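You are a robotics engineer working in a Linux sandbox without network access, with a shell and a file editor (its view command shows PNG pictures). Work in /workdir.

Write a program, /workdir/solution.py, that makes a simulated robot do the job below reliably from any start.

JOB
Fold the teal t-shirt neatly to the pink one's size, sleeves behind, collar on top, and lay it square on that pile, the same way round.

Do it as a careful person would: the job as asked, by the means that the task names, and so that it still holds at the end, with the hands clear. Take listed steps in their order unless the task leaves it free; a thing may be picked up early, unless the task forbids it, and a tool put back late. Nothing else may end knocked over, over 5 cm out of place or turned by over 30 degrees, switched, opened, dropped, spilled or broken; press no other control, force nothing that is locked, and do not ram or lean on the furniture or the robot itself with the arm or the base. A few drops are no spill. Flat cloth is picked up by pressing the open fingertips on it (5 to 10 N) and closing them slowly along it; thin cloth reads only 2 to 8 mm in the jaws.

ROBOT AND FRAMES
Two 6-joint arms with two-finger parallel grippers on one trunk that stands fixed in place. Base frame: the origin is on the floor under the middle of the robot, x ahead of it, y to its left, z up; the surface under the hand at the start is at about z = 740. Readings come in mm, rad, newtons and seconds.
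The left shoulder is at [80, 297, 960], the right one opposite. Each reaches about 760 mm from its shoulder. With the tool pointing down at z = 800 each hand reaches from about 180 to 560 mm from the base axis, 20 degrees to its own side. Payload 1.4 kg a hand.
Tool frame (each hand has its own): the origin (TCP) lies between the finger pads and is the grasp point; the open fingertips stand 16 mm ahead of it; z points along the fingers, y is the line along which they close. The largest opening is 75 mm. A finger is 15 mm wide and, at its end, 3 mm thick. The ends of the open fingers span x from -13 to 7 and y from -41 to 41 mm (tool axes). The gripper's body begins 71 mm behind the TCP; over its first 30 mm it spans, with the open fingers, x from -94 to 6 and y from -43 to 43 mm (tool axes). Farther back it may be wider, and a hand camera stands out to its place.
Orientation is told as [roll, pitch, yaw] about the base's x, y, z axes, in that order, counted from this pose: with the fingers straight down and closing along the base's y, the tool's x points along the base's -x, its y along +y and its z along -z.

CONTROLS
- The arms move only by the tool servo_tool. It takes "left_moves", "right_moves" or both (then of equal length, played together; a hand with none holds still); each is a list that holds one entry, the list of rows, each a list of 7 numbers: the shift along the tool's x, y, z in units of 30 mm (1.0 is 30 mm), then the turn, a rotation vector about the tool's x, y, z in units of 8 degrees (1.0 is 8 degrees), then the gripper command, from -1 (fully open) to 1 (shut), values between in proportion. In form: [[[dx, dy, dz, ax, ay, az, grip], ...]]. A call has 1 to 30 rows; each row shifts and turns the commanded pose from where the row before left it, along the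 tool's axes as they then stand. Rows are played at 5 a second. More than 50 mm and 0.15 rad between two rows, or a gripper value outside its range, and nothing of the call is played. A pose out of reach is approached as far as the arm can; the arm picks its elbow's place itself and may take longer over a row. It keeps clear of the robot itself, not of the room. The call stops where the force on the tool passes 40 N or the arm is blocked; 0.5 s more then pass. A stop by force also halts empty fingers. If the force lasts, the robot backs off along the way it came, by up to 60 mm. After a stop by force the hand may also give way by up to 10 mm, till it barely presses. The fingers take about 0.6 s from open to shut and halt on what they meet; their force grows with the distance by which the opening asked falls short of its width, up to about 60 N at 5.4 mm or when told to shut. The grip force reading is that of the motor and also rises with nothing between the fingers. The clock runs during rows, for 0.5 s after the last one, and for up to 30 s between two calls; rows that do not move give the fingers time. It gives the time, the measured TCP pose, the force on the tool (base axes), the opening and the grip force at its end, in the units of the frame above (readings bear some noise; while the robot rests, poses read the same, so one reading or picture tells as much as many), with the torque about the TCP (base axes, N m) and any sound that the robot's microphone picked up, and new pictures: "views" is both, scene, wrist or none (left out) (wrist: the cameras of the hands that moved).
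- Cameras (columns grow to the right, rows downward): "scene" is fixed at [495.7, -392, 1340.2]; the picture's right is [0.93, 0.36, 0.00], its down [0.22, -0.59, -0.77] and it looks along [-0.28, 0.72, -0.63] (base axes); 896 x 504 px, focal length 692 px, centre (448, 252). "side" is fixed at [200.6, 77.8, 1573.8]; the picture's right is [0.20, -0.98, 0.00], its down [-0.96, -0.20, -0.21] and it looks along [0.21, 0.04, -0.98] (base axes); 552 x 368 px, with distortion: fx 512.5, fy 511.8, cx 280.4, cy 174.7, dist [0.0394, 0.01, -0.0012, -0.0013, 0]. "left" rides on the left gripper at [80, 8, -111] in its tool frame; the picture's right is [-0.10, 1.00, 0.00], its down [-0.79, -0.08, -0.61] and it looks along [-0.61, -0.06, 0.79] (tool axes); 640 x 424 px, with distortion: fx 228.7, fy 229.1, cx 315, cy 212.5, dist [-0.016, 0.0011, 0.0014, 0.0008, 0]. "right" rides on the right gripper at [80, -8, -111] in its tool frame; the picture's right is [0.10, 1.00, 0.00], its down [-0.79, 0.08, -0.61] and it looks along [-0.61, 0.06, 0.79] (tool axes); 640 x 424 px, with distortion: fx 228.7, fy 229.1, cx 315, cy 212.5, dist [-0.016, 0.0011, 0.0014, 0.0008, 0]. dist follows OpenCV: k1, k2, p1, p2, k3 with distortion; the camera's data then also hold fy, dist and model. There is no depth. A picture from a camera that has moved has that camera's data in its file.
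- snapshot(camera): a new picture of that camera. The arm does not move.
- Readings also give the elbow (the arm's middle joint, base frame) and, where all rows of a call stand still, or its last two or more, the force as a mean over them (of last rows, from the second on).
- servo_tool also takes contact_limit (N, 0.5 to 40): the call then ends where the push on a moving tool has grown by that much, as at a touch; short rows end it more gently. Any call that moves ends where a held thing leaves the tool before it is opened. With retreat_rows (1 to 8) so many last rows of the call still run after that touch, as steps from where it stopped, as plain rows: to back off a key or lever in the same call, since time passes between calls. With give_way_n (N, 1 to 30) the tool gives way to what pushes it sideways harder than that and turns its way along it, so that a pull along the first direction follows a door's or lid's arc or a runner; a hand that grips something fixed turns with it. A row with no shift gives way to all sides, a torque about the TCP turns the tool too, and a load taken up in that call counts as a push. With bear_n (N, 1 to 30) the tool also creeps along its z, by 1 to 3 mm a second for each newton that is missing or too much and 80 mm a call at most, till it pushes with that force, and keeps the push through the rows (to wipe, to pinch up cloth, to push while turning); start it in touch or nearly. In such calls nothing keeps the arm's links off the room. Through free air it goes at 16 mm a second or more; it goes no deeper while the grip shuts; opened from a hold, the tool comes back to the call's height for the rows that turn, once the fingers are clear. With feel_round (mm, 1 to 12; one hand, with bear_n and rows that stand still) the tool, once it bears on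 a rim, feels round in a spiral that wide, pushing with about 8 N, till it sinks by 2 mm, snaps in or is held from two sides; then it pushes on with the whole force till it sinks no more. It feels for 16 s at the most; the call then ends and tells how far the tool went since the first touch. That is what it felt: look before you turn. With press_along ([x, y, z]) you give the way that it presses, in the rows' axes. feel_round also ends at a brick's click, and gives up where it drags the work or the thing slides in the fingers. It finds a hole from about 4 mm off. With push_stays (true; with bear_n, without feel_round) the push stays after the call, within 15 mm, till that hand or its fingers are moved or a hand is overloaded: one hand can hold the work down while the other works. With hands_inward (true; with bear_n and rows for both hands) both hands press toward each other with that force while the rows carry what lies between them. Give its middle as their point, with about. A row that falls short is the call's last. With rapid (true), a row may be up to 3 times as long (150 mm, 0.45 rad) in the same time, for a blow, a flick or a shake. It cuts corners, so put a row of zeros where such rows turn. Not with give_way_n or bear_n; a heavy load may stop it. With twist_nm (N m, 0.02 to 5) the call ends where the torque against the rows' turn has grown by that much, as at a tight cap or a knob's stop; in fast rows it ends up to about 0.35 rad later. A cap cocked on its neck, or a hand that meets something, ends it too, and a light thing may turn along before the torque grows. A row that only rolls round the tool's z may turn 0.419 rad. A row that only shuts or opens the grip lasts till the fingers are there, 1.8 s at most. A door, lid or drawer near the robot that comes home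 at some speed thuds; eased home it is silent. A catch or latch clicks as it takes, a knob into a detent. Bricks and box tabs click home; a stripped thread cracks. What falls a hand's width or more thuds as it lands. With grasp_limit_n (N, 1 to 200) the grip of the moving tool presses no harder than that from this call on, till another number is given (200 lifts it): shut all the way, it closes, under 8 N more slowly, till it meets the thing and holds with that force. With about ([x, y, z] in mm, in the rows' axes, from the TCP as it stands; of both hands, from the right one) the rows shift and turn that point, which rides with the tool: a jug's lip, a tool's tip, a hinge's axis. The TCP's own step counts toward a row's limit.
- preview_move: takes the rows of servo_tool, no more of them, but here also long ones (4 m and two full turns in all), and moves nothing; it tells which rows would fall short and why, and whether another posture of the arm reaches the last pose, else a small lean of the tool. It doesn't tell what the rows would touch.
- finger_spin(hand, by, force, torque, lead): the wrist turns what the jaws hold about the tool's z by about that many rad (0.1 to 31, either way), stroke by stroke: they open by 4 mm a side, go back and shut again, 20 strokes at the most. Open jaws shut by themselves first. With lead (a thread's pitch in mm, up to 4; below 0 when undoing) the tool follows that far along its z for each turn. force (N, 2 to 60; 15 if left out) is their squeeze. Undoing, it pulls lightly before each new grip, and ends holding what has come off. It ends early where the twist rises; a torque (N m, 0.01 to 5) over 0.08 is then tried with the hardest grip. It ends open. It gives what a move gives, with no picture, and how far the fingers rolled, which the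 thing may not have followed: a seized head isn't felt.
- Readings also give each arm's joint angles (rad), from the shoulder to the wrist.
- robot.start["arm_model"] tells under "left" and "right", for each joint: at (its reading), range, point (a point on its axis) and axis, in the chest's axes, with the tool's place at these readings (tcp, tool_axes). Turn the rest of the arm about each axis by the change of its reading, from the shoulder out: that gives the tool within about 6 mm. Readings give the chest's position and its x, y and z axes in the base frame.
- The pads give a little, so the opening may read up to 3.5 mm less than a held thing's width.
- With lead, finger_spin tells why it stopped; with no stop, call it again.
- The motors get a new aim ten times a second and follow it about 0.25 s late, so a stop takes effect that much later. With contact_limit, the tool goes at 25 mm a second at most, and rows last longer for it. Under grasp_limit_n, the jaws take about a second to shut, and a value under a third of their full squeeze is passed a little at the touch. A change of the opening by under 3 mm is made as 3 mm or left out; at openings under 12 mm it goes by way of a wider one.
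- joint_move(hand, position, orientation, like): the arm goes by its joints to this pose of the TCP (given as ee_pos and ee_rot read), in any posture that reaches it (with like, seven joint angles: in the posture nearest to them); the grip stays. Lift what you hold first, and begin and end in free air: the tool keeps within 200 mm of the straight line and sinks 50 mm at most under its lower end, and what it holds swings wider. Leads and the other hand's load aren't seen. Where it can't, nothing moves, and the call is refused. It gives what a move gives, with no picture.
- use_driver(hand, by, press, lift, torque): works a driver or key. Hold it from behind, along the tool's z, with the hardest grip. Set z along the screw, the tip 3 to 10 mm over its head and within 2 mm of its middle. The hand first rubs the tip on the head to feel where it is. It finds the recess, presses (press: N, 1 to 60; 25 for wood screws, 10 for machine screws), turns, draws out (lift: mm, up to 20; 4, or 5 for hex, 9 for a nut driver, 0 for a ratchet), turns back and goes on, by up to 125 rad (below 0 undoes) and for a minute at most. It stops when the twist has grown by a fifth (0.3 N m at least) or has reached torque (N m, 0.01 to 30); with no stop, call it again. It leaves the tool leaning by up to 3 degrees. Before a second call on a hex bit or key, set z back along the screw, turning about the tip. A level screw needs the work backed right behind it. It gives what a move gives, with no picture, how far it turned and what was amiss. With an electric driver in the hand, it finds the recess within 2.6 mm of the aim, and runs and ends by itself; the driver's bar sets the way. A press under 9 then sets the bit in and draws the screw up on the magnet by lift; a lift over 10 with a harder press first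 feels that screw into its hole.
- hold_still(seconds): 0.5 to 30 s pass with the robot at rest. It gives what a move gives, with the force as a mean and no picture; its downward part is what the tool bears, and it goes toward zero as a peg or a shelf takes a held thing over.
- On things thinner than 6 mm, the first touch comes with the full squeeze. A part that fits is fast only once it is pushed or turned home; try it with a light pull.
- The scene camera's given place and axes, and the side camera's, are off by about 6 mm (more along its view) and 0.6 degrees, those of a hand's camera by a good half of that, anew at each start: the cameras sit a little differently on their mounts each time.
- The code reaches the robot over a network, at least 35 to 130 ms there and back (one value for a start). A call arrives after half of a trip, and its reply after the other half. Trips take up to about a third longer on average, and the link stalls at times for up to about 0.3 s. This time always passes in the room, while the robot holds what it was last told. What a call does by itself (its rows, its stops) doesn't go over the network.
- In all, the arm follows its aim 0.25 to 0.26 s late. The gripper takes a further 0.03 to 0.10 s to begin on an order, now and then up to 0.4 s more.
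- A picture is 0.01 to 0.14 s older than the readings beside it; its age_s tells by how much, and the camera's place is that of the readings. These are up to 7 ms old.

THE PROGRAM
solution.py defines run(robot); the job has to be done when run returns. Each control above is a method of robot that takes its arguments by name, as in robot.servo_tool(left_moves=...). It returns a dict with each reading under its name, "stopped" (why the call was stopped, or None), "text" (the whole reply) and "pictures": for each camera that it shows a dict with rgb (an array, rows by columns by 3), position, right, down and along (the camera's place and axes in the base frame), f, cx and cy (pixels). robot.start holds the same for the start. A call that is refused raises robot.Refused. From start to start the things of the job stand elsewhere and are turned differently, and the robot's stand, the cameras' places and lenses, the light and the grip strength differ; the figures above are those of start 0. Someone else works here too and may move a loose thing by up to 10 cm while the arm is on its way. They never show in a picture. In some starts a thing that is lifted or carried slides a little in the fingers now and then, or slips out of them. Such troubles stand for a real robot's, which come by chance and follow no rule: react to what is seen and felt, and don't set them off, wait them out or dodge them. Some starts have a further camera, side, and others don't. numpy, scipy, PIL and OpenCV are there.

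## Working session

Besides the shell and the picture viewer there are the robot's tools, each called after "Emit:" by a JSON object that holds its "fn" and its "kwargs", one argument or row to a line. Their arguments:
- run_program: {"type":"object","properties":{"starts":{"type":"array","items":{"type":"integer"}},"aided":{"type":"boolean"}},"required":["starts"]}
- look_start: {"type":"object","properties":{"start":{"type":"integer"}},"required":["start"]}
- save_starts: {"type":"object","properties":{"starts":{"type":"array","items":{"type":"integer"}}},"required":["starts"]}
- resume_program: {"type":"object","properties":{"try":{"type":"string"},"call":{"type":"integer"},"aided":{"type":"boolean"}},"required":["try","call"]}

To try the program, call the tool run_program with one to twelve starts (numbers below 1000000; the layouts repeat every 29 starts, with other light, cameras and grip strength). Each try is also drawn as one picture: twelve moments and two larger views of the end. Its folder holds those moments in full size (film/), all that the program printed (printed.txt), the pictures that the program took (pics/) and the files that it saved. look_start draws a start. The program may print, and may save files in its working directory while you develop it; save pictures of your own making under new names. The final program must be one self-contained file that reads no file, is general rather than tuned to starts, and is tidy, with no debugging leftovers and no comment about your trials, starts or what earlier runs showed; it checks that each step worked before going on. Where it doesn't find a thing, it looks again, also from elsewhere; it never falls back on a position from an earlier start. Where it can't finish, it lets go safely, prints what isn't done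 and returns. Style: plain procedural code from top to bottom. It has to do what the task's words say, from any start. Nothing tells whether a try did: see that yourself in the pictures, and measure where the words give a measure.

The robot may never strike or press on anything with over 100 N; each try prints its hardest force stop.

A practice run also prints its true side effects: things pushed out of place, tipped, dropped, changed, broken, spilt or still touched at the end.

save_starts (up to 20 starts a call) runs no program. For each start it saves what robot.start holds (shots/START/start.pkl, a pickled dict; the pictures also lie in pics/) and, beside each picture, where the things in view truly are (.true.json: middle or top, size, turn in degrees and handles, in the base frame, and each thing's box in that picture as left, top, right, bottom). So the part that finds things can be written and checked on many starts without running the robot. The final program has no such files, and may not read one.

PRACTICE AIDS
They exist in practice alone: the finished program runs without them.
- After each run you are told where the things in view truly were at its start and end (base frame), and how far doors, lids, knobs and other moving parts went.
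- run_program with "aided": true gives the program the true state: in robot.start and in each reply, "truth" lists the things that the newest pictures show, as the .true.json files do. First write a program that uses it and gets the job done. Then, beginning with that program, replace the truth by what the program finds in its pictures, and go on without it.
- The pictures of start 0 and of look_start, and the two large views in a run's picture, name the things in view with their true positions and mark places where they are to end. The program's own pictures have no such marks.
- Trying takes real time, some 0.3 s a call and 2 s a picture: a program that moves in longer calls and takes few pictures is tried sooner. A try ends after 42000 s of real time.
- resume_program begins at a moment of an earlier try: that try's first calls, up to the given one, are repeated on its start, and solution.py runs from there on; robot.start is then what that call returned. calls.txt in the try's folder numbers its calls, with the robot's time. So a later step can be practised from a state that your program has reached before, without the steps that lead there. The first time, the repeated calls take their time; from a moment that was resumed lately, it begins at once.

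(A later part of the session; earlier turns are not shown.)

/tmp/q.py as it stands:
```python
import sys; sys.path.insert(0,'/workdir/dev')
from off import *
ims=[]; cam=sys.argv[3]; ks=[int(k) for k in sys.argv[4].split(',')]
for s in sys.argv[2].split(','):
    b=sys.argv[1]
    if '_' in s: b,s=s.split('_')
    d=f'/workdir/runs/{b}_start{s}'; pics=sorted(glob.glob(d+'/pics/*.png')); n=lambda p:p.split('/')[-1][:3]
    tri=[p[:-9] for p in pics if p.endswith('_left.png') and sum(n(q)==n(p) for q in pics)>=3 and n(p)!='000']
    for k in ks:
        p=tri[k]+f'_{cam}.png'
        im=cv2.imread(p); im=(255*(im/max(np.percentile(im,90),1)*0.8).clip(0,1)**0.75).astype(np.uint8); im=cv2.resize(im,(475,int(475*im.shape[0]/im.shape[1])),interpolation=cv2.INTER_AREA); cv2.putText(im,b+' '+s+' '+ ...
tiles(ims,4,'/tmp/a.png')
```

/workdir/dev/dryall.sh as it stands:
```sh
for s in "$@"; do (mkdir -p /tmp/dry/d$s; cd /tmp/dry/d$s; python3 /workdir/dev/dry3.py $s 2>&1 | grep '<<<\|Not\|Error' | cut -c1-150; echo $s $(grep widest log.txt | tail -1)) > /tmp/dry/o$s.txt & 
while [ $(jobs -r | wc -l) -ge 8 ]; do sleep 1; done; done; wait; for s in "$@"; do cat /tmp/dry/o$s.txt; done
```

View /tmp/a.png

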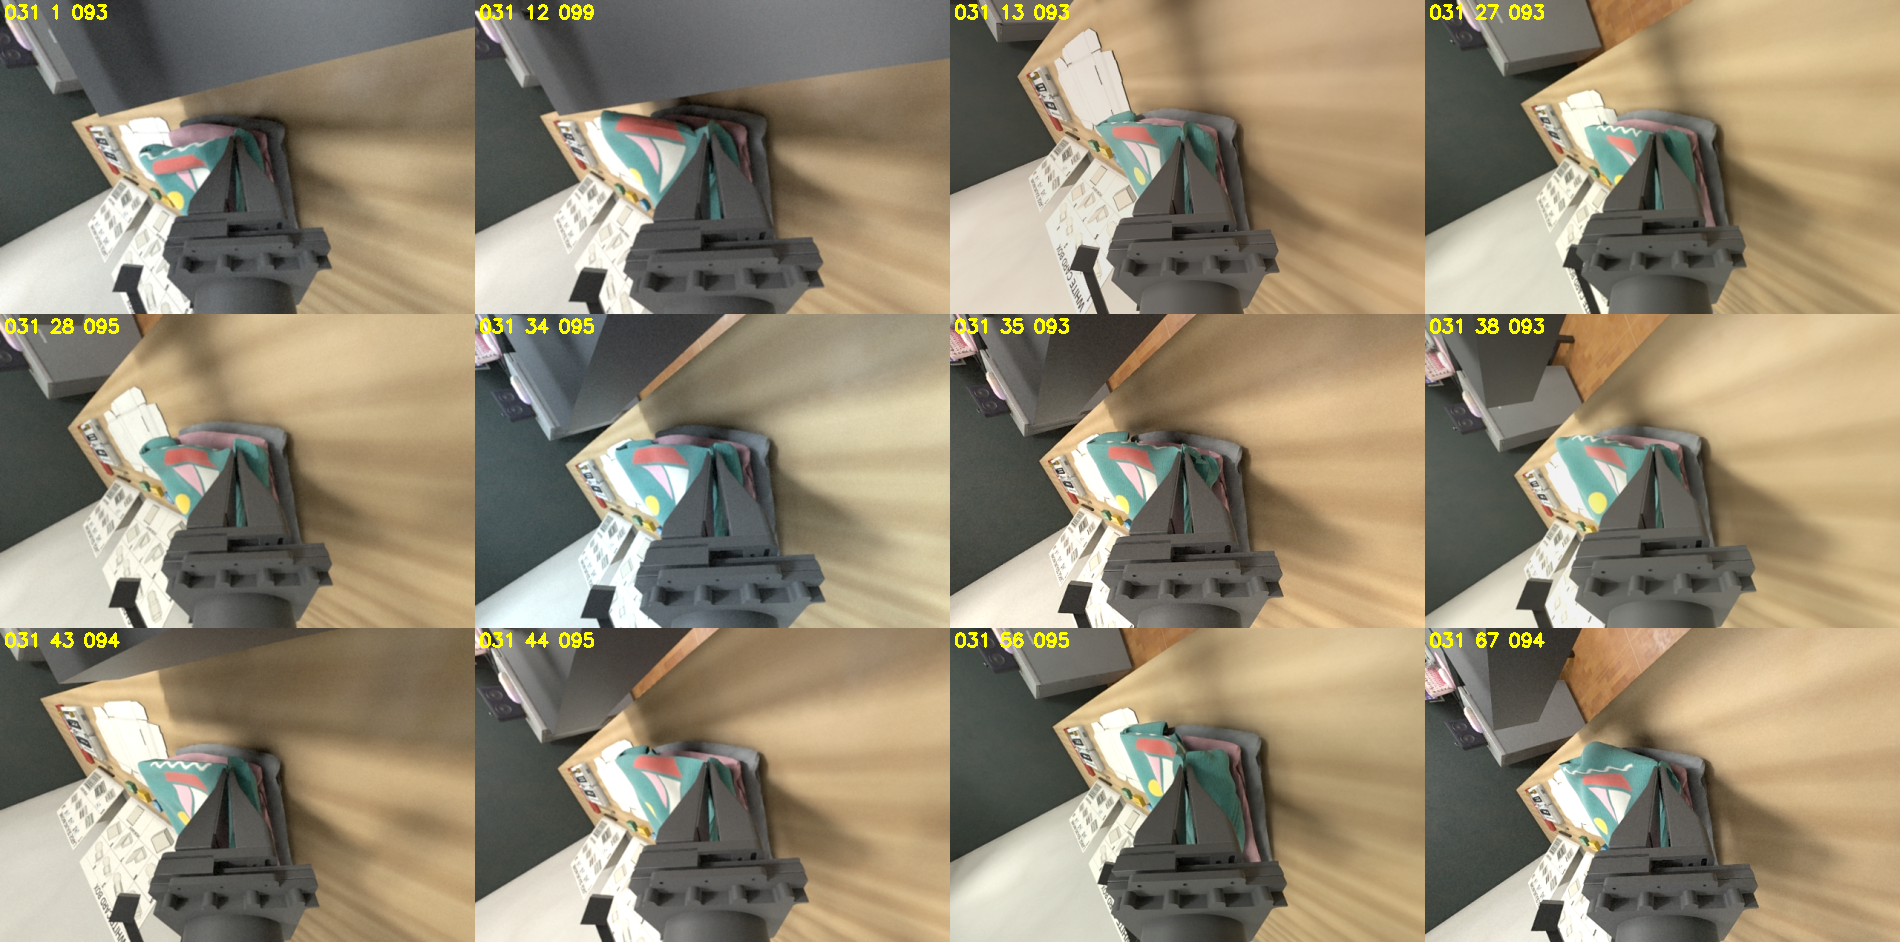

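```bash
cd /workdir; grep -n "TWIST" runs/029_start*/solution.py | head -8; grep -h VAR runs/029_start*/log.txt; cat dev/dry3.py; cat /tmp/k.py
```

```text
runs/029_start1/solution.py:59:TWIST = 0
runs/029_start1/solution.py:744:    over = {LEFT: (frame[2] - 8, 0, 80), RIGHT: (frame[2] + 25 - 0.5 * TWIST, 38, -18 - 0.4 * TWIST)}
runs/029_start1/solution.py:745:    back = {LEFT: (frame[2] - 8, 0, 62), RIGHT: (frame[2] + 25 - TWIST, 22, -20 - 0.5 * TWIST)}
runs/029_start1/solution.py:746:    low = {LEFT: (frame[2] - 8, -9, 38), RIGHT: (frame[2] + 25 - TWIST, 12 - 0.3 * TWIST, -10 - 0.6 * TWIST)}
runs/029_start1/solution.py:944:VAR = {s: dict(TWIST=20) for s in (45, 38, 27, 12, 44, 17)}
runs/029_start12/solution.py:59:TWIST = 0
runs/029_start12/solution.py:744:    over = {LEFT: (frame[2] - 8, 0, 80), RIGHT: (frame[2] + 25 - 0.5 * TWIST, 38, -18 - 0.4 * TWIST)}
runs/029_start12/solution.py:745:    back = {LEFT: (frame[2] - 8, 0, 62), RIGHT: (frame[2] + 25 - TWIST, 22, -20 - 0.5 * TWIST)}
VAR {}
VAR {'TWIST': 20}
VAR {}
VAR {'TWIST': 20}
VAR {}
VAR {}
VAR {'TWIST': 20}
VAR {}
VAR {'TWIST': 20}
VAR {}
VAR {'TWIST': 20}
VAR {'TWIST': 20}
"""Dry run with drawn pictures: code paths, row limits, reach, rough clearance."""
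import sys, os, pickle, json, traceback, numpy as np, cv2
from scipy.spatial.transform import Rotation as Rot
os.environ['DRY']=sys.argv[1]
ns={}; exec(open('/workdir/solution.py').read(), ns)
k={}
for f in ('base','kin','clear'): exec(open(f'/workdir/dev/{f}.py').read(),k)
place,SHIRT=ns['place'],ns['SHIRT']
def col(t,g): return tuple(float(x) for x in ((g+6)*np.exp([t[0],0,t[1]])-6))
def rect(a,b): return np.array([(-a,-b),(a,-b),(a,b),(-a,b)],float)
PRINT=[np.array([(268,-38),(268,54),(360,0)],float),np.array([(346+14*np.cos(a),-42+14*np.sin(a)) for a in np.arange(0,6.3,.3)])]
class Fake:
    class Refused(Exception): pass
    def __init__(s,n):
        s.start=pickle.load(open(f'/workdir/shots/{n}/start.pkl','rb')); T={t['name']:t for t in json.load(open(f'/workdir/shots/{n}/pics/000_scene.true.json'))['things']+json.load(open(f'/workdir/shots/{n}/pics/000_right.true.json'))['things']}
        t=T['teal t-shirt']; oc=np.array(t['own_corners'])[:,:2]; o=(oc[0]+oc[1])/2; u=np.array(t['neck'][:2])-o
        s.chest=np.r_[o,np.degrees(np.arctan2(u[1],u[0]))]; s.teal=(place(s.chest,SHIRT),742); p=T['folded pink t-shirt']; s.pile=np.r_[p['centre'][:2],(p['yaw']+90+90)%180-90]
        s.wall=s.teal[0][:,1].max()+10; s.r=dict(s.start); s.r['text']=''; s.mount={}; s.worst={}
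        for h in ('left','right'):
            c=s.start['pictures'][h]; p,R=k['pose'](s.start,h); s.mount[h]=(R.T@(np.array(c['position'])-p),np.array([c['right'],c['down'],c['along']])@R)
        s.start['pictures']={c:s.draw(c) for c in s.start['pictures']}
    def draw(s,camera):
        c=dict(s.start['pictures'][camera]); c['dist']=[0]*5
        if camera in s.mount:
            p,R=k['pose'](s.r,camera); c['position']=p+R@s.mount[camera][0]; c['right'],c['down'],c['along']=s.mount[camera][1]@R.T
        A=np.array([c['right'],c['down'],c['along']]); H,W=c['rgb'].shape[:2]; im=np.zeros((H,W,3),np.uint8); im[:]=col((.18,-.3),140)
        yy,xx=np.mgrid[:H,:W]; rays=np.dstack([(xx-c['cx'])/c['f'],(yy-c['cy'])/c.get('fy',c['f']),np.ones((H,W))])@A
        for (poly,z),t in sorted((((place(s.pile,rect(122,107.5)),771),(.25,.06)),(s.teal,(-.57,-.02)),*[((place(s.chest,q),s.teal[1]+1),(0,0)) for q in PRINT]),key=lambda a:a[0][1]):
            P=np.array(c['position'])+rays*((z-c['position'][2])/np.minimum(rays[...,2:],-1e-3)); m=np.zeros((1600,2000),np.uint8); cv2.fillPoly(m,[((poly+[0,1000])[:,::-1]).round().astype(np.int32)],1)
            im[m[np.clip(P[...,0].round(),0,1599).astype(int),np.clip(P[...,1].round()+1000,0,1999).astype(int)]>0]=col(t,130)
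        c['rgb']=im; return c
    def snapshot(s,camera):
        return dict(s.r,pictures={camera:s.draw(camera)})
    def preview_move(s,**kw): return dict(text='')
    def hold_still(s,**kw): return s.r
    def servo_tool(s,**kw):
        r=dict(s.r); st=ns['stage'](); P={}; json.dumps(kw); n=len((kw.get('left_moves') or kw.get('right_moves'))[0]); assert 0<n<=30
        for h in('left','right'):
            p,R=k['pose'](r,h); P[h]=[(p,R)]*n
            if h+'_moves' not in kw: continue
            rows=np.array(kw[h+'_moves'][0]); assert len(rows)==n; P[h]=[]
            for row in rows:
                assert np.linalg.norm(row[:3])*30<=50 and np.linalg.norm(row[3:6])*np.radians(8)<=0.15, (st,row)
                p=p+R@row[:3]*30; R=R@Rot.from_rotvec(row[3:6]*np.radians(8)).as_matrix(); P[h].append((p,R))
            if 'bear_n' in kw: p[2]=742-16*R[2,2]
            r[h+'_ee_pos']=p.tolist(); r[h+'_ee_rot']=Rot.from_matrix(R@k['R0']).as_euler('xyz').tolist(); r[h+'_grip_width']=max(5,(1-row[6])*37.5)
        hands=[h for h in P if h+'_moves' in kw]
        g=[k['arm_gap'](a,b) for a,b in zip(P['left'],P['right'])]; m={h[0]:round(float(min(k['margin'](h,*x) for x in P[h])),2) for h in hands}; b={h[0]:round(min(k['body_gap'](h,*x) for x in P[h])) for h in hands}
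        w=max(k['wall_y']('left',*x) for x in P['left']); lean={h[0]:round(np.degrees(np.arccos(np.clip(-P[h][-1][1][2,2],-1,1)))) for h in hands}
        bad=min(g)<25 or min(m.values())<-0.01 or min(b.values())<0 or w>max(s.wall,405)
        if bad or len(sys.argv)>2: print(sys.argv[1],'%-28s rows %d gap %.0f@%d'%(st,n,min(g),np.argmin(g)),'margin',m,'body',b,'wall %.0f'%w,'lean',lean,'<<<' if bad else '')
        fr=sys._getframe()
        loc={}
        while fr: loc.setdefault(fr.f_code.co_name,fr.f_locals); fr=fr.f_back
        if st.startswith('halve'): s.chest=ns['moved'](loc['halve']['crease'],-260,0); s.teal=(place(loc['halve']['crease'],np.array([(0,182)]+[(u-260,v) for u,v in SHIRT if u>260]+[(0,-182)])),744)
        if st=='take_side' and hands==['left']: s.teal=(s.teal[0]+[-8,20],744)
        if st.startswith('lay_on_pile/let_go'): s.chest=ns['moved'](s.pile,-122-260,0); s.teal=(place(s.pile,rect(122,107)),792)
        r['clock']+=n*0.2+0.6; r['pictures']={}; s.r=r; return r
f=Fake(int(sys.argv[1])%29); ns['run'](f); print(sys.argv[1],'time %.0f'%f.r['clock'])
import numpy as np, sys
k={}
for f in ('base','kin','clear'): exec(open(f'/workdir/dev/{f}.py').read(),k)
ns={}; exec(''.join(open(f'/workdir/src/{f}.py').read() for f in ('a_head','b_kin','c_move','d_see','e_job')),ns)
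rig=dict(errors={h:np.zeros(12) for h in ('left','right')}); N='upper fore wrist b40 b65 stem bodyfar bodynear cam stalk tip mid'.split()
for f in [(360,-336,14),(355,-345,14),(310,-289,0),(305,-322,0),(320,-352,0),(335,-330,9),(335,-276,-10),(396,-340,12),(500,-288,6),(441,-345,4)]:
  for tw in (20,):
    ns['TWIST']=tw; keys=ns['lay_keys'](rig,np.array(f,float),dict(left=-112,right=84),104); o=[]
    for key in keys:
        P={}
        for h in key:
            tip,R=ns['as_read'](rig,h,key[h]); R=ns['posture'](h,tip,R,R); P[h]=(tip-16*R[:,2],R)
        a,G=k['_frames']('left',*P['left']); b,_=k['_frames']('right',*P['right']); D=np.linalg.norm(a[:,None]-b[None],axis=2)-k['_RA'][G][:,None]-k['_RA'][G][None]; i,j=np.unravel_index(D.argmin(),D.shape)
        d=np.stack([a[:,0]-181.4,a[:,2]-865],-1); box=np.linalg.norm(np.maximum(d,0),axis=-1)+np.minimum(d.max(-1),0)-k['_RP'][G]; box[G<2]=99
        bg=k['body_gap']('left',*P['left'])
        o.append(('%.0f'%D.min()+(':%s-%s'%(N[G[i]],N[G[j]]) if D.min()<36 else ''))+(' [%.0f %s %.0f]'%(box.min(),N[G[box.argmin()]],bg) if bg<8 else ''))
    print(f,tw,round(ns['within'](np.array(f,float),keys[4]['left'])[1]),[int(x['left'][4]) for x in keys[3:8]],' | '.join(o))
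```

```bash
cd /workdir; python3 /tmp/q.py 031 1,12,27,34,38,43,56,67 scene 2,3; bash dev/dryall.sh $(seq 0 28) | tr '\n' ';' | cut -c1-4000
```

```text
0 = widest_swing -88.0 [-30, -30, -30, -30, -30, -12, -14, 0, 0];1 = widest_swing -62.0 [-30, -30, -30, -30, -30, -16, -16, -2, 0];2 = widest_swing -74.0 [-30, -30, -30, -30, -30, -10, -12, 0, 0];3 = widest_swing -96.0 [-20, -22, -26, -28, -26, -8, -10, 0, 0];4 = widest_swing -96.0 [-24, -26, -30, -30, -28, -8, -8, 0, 0];5 = widest_swing -96.0 [-28, -30, -30, -30, -30, -8, -10, 0, 0];6 = widest_swing -96.0 [-24, -26, -28, -30, -30, -14, -14, 0, 0];7 = widest_swing -88.0 [-30, -30, -30, -30, -22, 10, 8, 0, 0];8 = widest_swing -96.0 [-30, -30, -30, -30, -30, -16, -16, 0, 0];9 lay_on_pile                  rows 15 gap 25@14 margin {'l': 0.21, 'r': 0.63} body {'l': 86, 'r': 99} wall 147 lean {'l': 39, 'r': 16} <<<;9 lay_on_pile/let_go/set_fingers rows 2 gap 25@0 margin {'l': 0.21, 'r': 0.77} body {'l': 98, 'r': 99} wall 129 lean {'l': 39, 'r': 16} <<<;9 lay_on_pile/let_go/shift     rows 5 gap 24@4 margin {'l': 0.2, 'r': 0.53} body {'l': 99, 'r': 99} wall 152 lean {'l': 39, 'r': 16} <<<;9 = widest_swing -96.0 [-18, -20, -24, -26, -24, -8, -10, 0, 0];10 = widest_swing -94.0 [-30, -30, -30, -30, -28, 10, 6, 0, 0];11 = widest_swing -96.0 [-30, -30, -30, -30, -30, -14, -14, 0, 0];12 lay_on_pile                  rows 16 gap 40@15 margin {'l': 0.37, 'r': 0.61} body {'l': -9, 'r': 99} wall 146 lean {'l': 39, 'r': 16} <<<;12 lay_on_pile/let_go/set_fingers rows 2 gap 40@0 margin {'l': 0.94, 'r': 0.94} body {'l': -7, 'r': 99} wall 126 lean {'l': 39, 'r': 16} <<<;12 lay_on_pile/let_go/shift     rows 5 gap 39@4 margin {'l': 0.92, 'r': 0.68} body {'l': -7, 'r': 99} wall 167 lean {'l': 39, 'r': 16} <<<;12 = widest_swing -96.0 [-30, -30, -30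, -30, -30, -26, -26, 0, 0];13 = widest_swing -88.0 [-30, -30, -30, -28, -18, 10, 8, 0, 0];14 = widest_swing -96.0 [-30, -30, -30, -30, -30, -10, -12, 0, 0];15 = widest_swing -96.0 [-28, -28, -30, -30, -30, -16, -18, 0, 0];16 lay_on_pile                  rows 16 gap 41@15 margin {'l': 0.34, 'r': 0.57} body {'l': -7, 'r': 99} wall 135 lean {'l': 39, 'r': 16} <<<;16 lay_on_pile/let_go/set_fingers rows 2 gap 41@0 margin {'l': 0.91, 'r': 0.93} body {'l': -5, 'r': 99} wall 116 lean {'l': 39, 'r': 16} <<<;16 lay_on_pile/let_go/shift     rows 5 gap 40@4 margin {'l': 0.93, 'r': 0.67} body {'l': -5, 'r': 99} wall 154 lean {'l': 39, 'r': 16} <<<;16 = widest_swing -92.0 [-30, -30, -30, -30, -30, -20, -20, 0, 0];17 = widest_swing -96.0 [-10, -14, -18, -18, -14, 6, 4, 0, 0];18 = widest_swing -96.0 [-30, -30, -30, -30, -30, -14, -16, 0, 0];19 = widest_swing -96.0 [-26, -26, -30, -30, -30, -24, -24, 0, 0];20 = widest_swing -72.0 [-28, -30, -30, -28, -16, 10, 8, 0, 0];21 = widest_swing -82.0 [-30, -30, -30, -30, -30, 10, 6, 0, 0];22 = widest_swing -70.0 [-30, -30, -30, -30, -30, -18, -20, -6, -2];23 = widest_swing -96.0 [-30, -30, -30, -30, -30, -2, -4, 0, 0];24 = widest_swing -96.0 [-30, -30, -30, -30, -30, -20, -20, 0, 0];25 = widest_swing -88.0 [-14, -18, -20, -20, -12, 10, 8, 2, 0];26 = widest_swing -78.0 [-30, -30, -30, -30, -30, -6, -8, -4, -2];27 = widest_swing -96.0 [-24, -26, -28, -28, -18, 10, 8, 0, 0];28 = widest_swing -96.0 [-26, -28, -30, -30, -24, -4, -4, 0, 0];
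```

```bash
cd /workdir; for d in runs/031_start*; do echo $d $(grep TRUE $d/log.txt | tail -2 | awk '{print $(NF-2)}'); done; cat dev/x_multi.py; cat dev/hm.py | head -40
```

```text
runs/031_start1 842.0 829.0
runs/031_start12 829.0 823.0
runs/031_start13 821.0 817.0
runs/031_start27 827.0 819.0
runs/031_start28 833.0 828.0
runs/031_start34 822.0 820.0
runs/031_start35 832.0 827.0
runs/031_start38 826.0 822.0
runs/031_start43 825.0 819.0
runs/031_start44 829.0 824.0
runs/031_start56 826.0 819.0
runs/031_start67 824.0 820.0

# ---- repeated lays (dev only)
def across2(rig, aim):
    for tilt in sorted(range(-18, 61, 2), key=abs):
        tip, axes = as_read(rig, LEFT, aim + aim_at((0, 0), 0, 0, tilt))
        if aim[4] + tilt <= 10 and room(LEFT, tip, axes[None])[0] > 0.035 and np.linalg.norm((tip + axes @ CAMERA - MOUNT[RIGHT])[:2]) > 118:
            return aim + aim_at((0, 0), 0, 0, tilt)
def keys_for(rig, frame, held, fold, az=None, du=0, span=0, up=0, turn=0, roll=82, ryaw=25, S=96, low_drag=0, rroll=-15):
    def key(v, height, turns, k=0, m=0):
        f = moved(frame, k * du, v, k * turn)
        return {h: aim_at(place(f, (held[h] + AHEAD - SIDE[h] * m * span / 2, 0)), PILE_TOP + height - SIDE[h] * m * up / 2, turns[h][0] + (k * turn if h == RIGHT else 0), *turns[h][1:]) for h in HANDS}
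    high = {LEFT: (-8, 0, roll) if az is None else (frame[2], az, roll), RIGHT: (frame[2] + ryaw, 52, rroll)}
    far = {LEFT: (frame[2], -12 if az is None else az, 90), RIGHT: (frame[2] + 18, 56, -4)}
    over = {LEFT: (frame[2] - 8, 0, 80), RIGHT: (frame[2] + 25, 38, -18)}
    back = {LEFT: (frame[2] - 8, 0, 62), RIGHT: (frame[2] + 25, 22, -20)}
    low = {LEFT: (frame[2] - 8, -9, 38), RIGHT: (frame[2] + 25, 12, -10)}
    for swing in range(S, 20, -2):
        slant = np.sqrt(CHORD ** 2 - (swing - 20) ** 2)
        first = [key(135, 400, high, 1, 1), key(135, 370, high, 1, 1), key(97, 313, high, 1, 1), key(60, slant + 15, high, 0.3, 1), key(10, slant, high, 0, 1)]
        if low_drag: first = [key(200, 400, high, 1, 1), key(200, 370, high, 1, 1), key(165, 290, high, 1, 1), key(120, 225, high, 0.3, 1), key(30, 225, high, 0, 1)]
        middle = first + [key(-swing, slant, far, 0, 0.5), key(-swing, 208, far), key(-0.36 * swing, 180, over), key(20, 125, back)]
        middle = [{**aims, LEFT: across2(rig, aims[LEFT])} for aims in middle]
        if all(aims[LEFT] is not None for aims in middle):
            log('    swing', swing, [round(k[LEFT][3] + k[LEFT][4] - frame[2]) for k in middle])
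            return middle + [key(62, 72, back), key(fold - 28, 35, low), key(fold - 14, 18, low)], high, back
    raise Trouble('the pile is out of reach')
WAYS = dict(N=dict(), Z=dict(az=-30), Y=dict(az=-30, span=-8), U=dict(du=-35), V=dict(az=-30, du=-35), T=dict(span=7), M=dict(az=-30, up=12), H=dict(az=-20, turn=18),
            W=dict(az=-30, low_drag=1), R=dict(az=-30, ryaw=40, rroll=0), P=dict(az=8), X=dict(az=-30, roll=100))
ORDER = 'NZNUNYTVPMHWRX'
def lay_on_pile(rig, held, pile, fold):
    frame = pile['frame']
    start, end = dict(rig['aim']), keys_for(rig, frame, held, fold, **WAYS[ORDER[0]])[0][0]
    def between(way, turned, z):
        return {h: np.r_[start[h][:2] + way * (end[h] - start[h])[:2], z, start[h][3:] + turned * (end[h] - start[h])[3:]] for h in HANDS}
    glide(rig, [between(0.05, 0.3, TABLE + 170), between(0.2, 0.8, TABLE + 350), between(0.45, 0.8, PILE_TOP + 400)], 125)
    for i, name in enumerate(ORDER):
        log('  LAY', name); tag = '%x%s_' % (i, name)
        try:
            keys, high, back = keys_for(rig, frame, held, fold, **WAYS[name])
            glide(rig, keys[:1], 160)
            if not os.environ.get('DRY'): shoot(rig, tag + 'hang', (LEFT, 'scene'))
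            glide(rig, keys[1:7], SPEED, watch=False)
            if not os.environ.get('DRY'): shoot(rig, tag + 'swing', (LEFT,))
            glide(rig, keys[7:], SPEED, watch=False)
            if not os.environ.get('DRY'): shoot(rig, tag + 'end', (LEFT, 'scene', 'side'))
        except Trouble as trouble:
            log('   !! TROUBLE', trouble)
        if i < len(ORDER) - 1:
            neutral = {LEFT: (-8, 0, 82), RIGHT: (frame[2] + 25, 52, -15)}
            glide(rig, [{h: aim_at(place(frame, (held[h] + AHEAD, v)), PILE_TOP + z, *t[h]) for h in HANDS} for v, z, t in ((75, 90, back), (40, 230, neutral), (90, 400, neutral))], 200, watch=False)
    let_go(rig, HANDS, 22 * heading(frame[2] + 90))
SHOW = (); FURROW = 9
import sys; sys.path.insert(0,'/workdir/dev')
from multi import *
exec(open('/workdir/dev/x_state.py').read())
def hmap(paths,f,size=340,R=170):
    zs=np.arange(780,832,1.5); cost=[]
    cs=[mload(p) for p in paths]; a=np.radians(f[2]); U,V=np.meshgrid(np.linspace(R,-R,size),np.linspace(R,-R,size),indexing='ij')
    X=f[0]+U*np.cos(a)-V*np.sin(a); Y=f[1]+U*np.sin(a)+V*np.cos(a)
    gs=[np.log(c['rgb'].astype(np.float32).mean(2)+5) for c in cs]; gs=[cv2.GaussianBlur(g,(0,0),0.7)-cv2.GaussianBlur(g,(0,0),5) for g in gs]
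    B=lambda x:cv2.GaussianBlur(x,(0,0),6)
    for z in zs:
        ims=[];ok=[]
        for c,g in zip(cs,gs):
            uv=project(c,np.stack([X,Y,np.full_like(X,z)],-1)).astype(np.float32); ims.append(cv2.remap(g,uv[...,0],uv[...,1],cv2.INTER_CUBIC)); ok.append(cv2.erode(cv2.remap(c['free'].astype(np.uint8),uv[...,0],uv[...,1],cv2.INTER_NEAREST),np.ones((9,9))))
        P=[(i,j) for i in range(len(ims)) for j in range(i) if np.linalg.norm(cs[i]['position']-cs[j]['position'])<90]; n=[np.sqrt(B(x*x)+1e-8) for x in ims]
        cost.append(sum(ok[i]*ok[j]*B(ims[i]*ims[j])/n[i]/n[j] for i,j in P)/(sum(ok[i]*ok[j] for i,j in P)+0.3))
    return zs[np.argmax(cost,0)]-781
if __name__=='__main__':
    out=[]
    for r in sys.argv[1].split(','):
        d=glob.glob(f'/workdir/runs/{r}*')[0]; f=np.array(STATE[int(d.split('start')[-1])]['frame'])
        for n in sys.argv[2].split(','):
            ps=sorted(glob.glob(d+f'/m_*_n{n}_right.png'))
            if not ps: continue
            h=hmap(ps,f,300,150); h=cv2.medianBlur(h.astype(np.float32),5); k=470/300
            im=cv2.resize(cv2.applyColorMap((h*4.5).clip(0,255).astype(np.uint8),cv2.COLORMAP_JET),(470,470)); ph=crop(glob.glob(d+f'/m_*_{n}_right.png')[0],f,470,(-150,150,-150,150),800)
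            for i in range(50,260,25):
                for j in range(50,260,25): cv2.putText(im,'%d'%np.median(h[i-4:i+5,j-4:j+5]),(int(k*j)-10,int(k*i)+5),0,0.45,(0,0,0),1)
            cv2.rectangle(ph,(int(43*k),int(29*k)),(int(257*k),int(271*k)),(255,255,255),1)
            c=h[55:240,62:238]; cv2.putText(ph,'%s %s std %.1f p10 %d p90 %d'%(d.split('/')[-1],n,c.std(),*np.percentile(c,[10,90])),(3,14),0,0.5,(0,0,255),1)
            out.append(np.hstack([im,ph]))
    grid(out,2,'/tmp/a.png')
```

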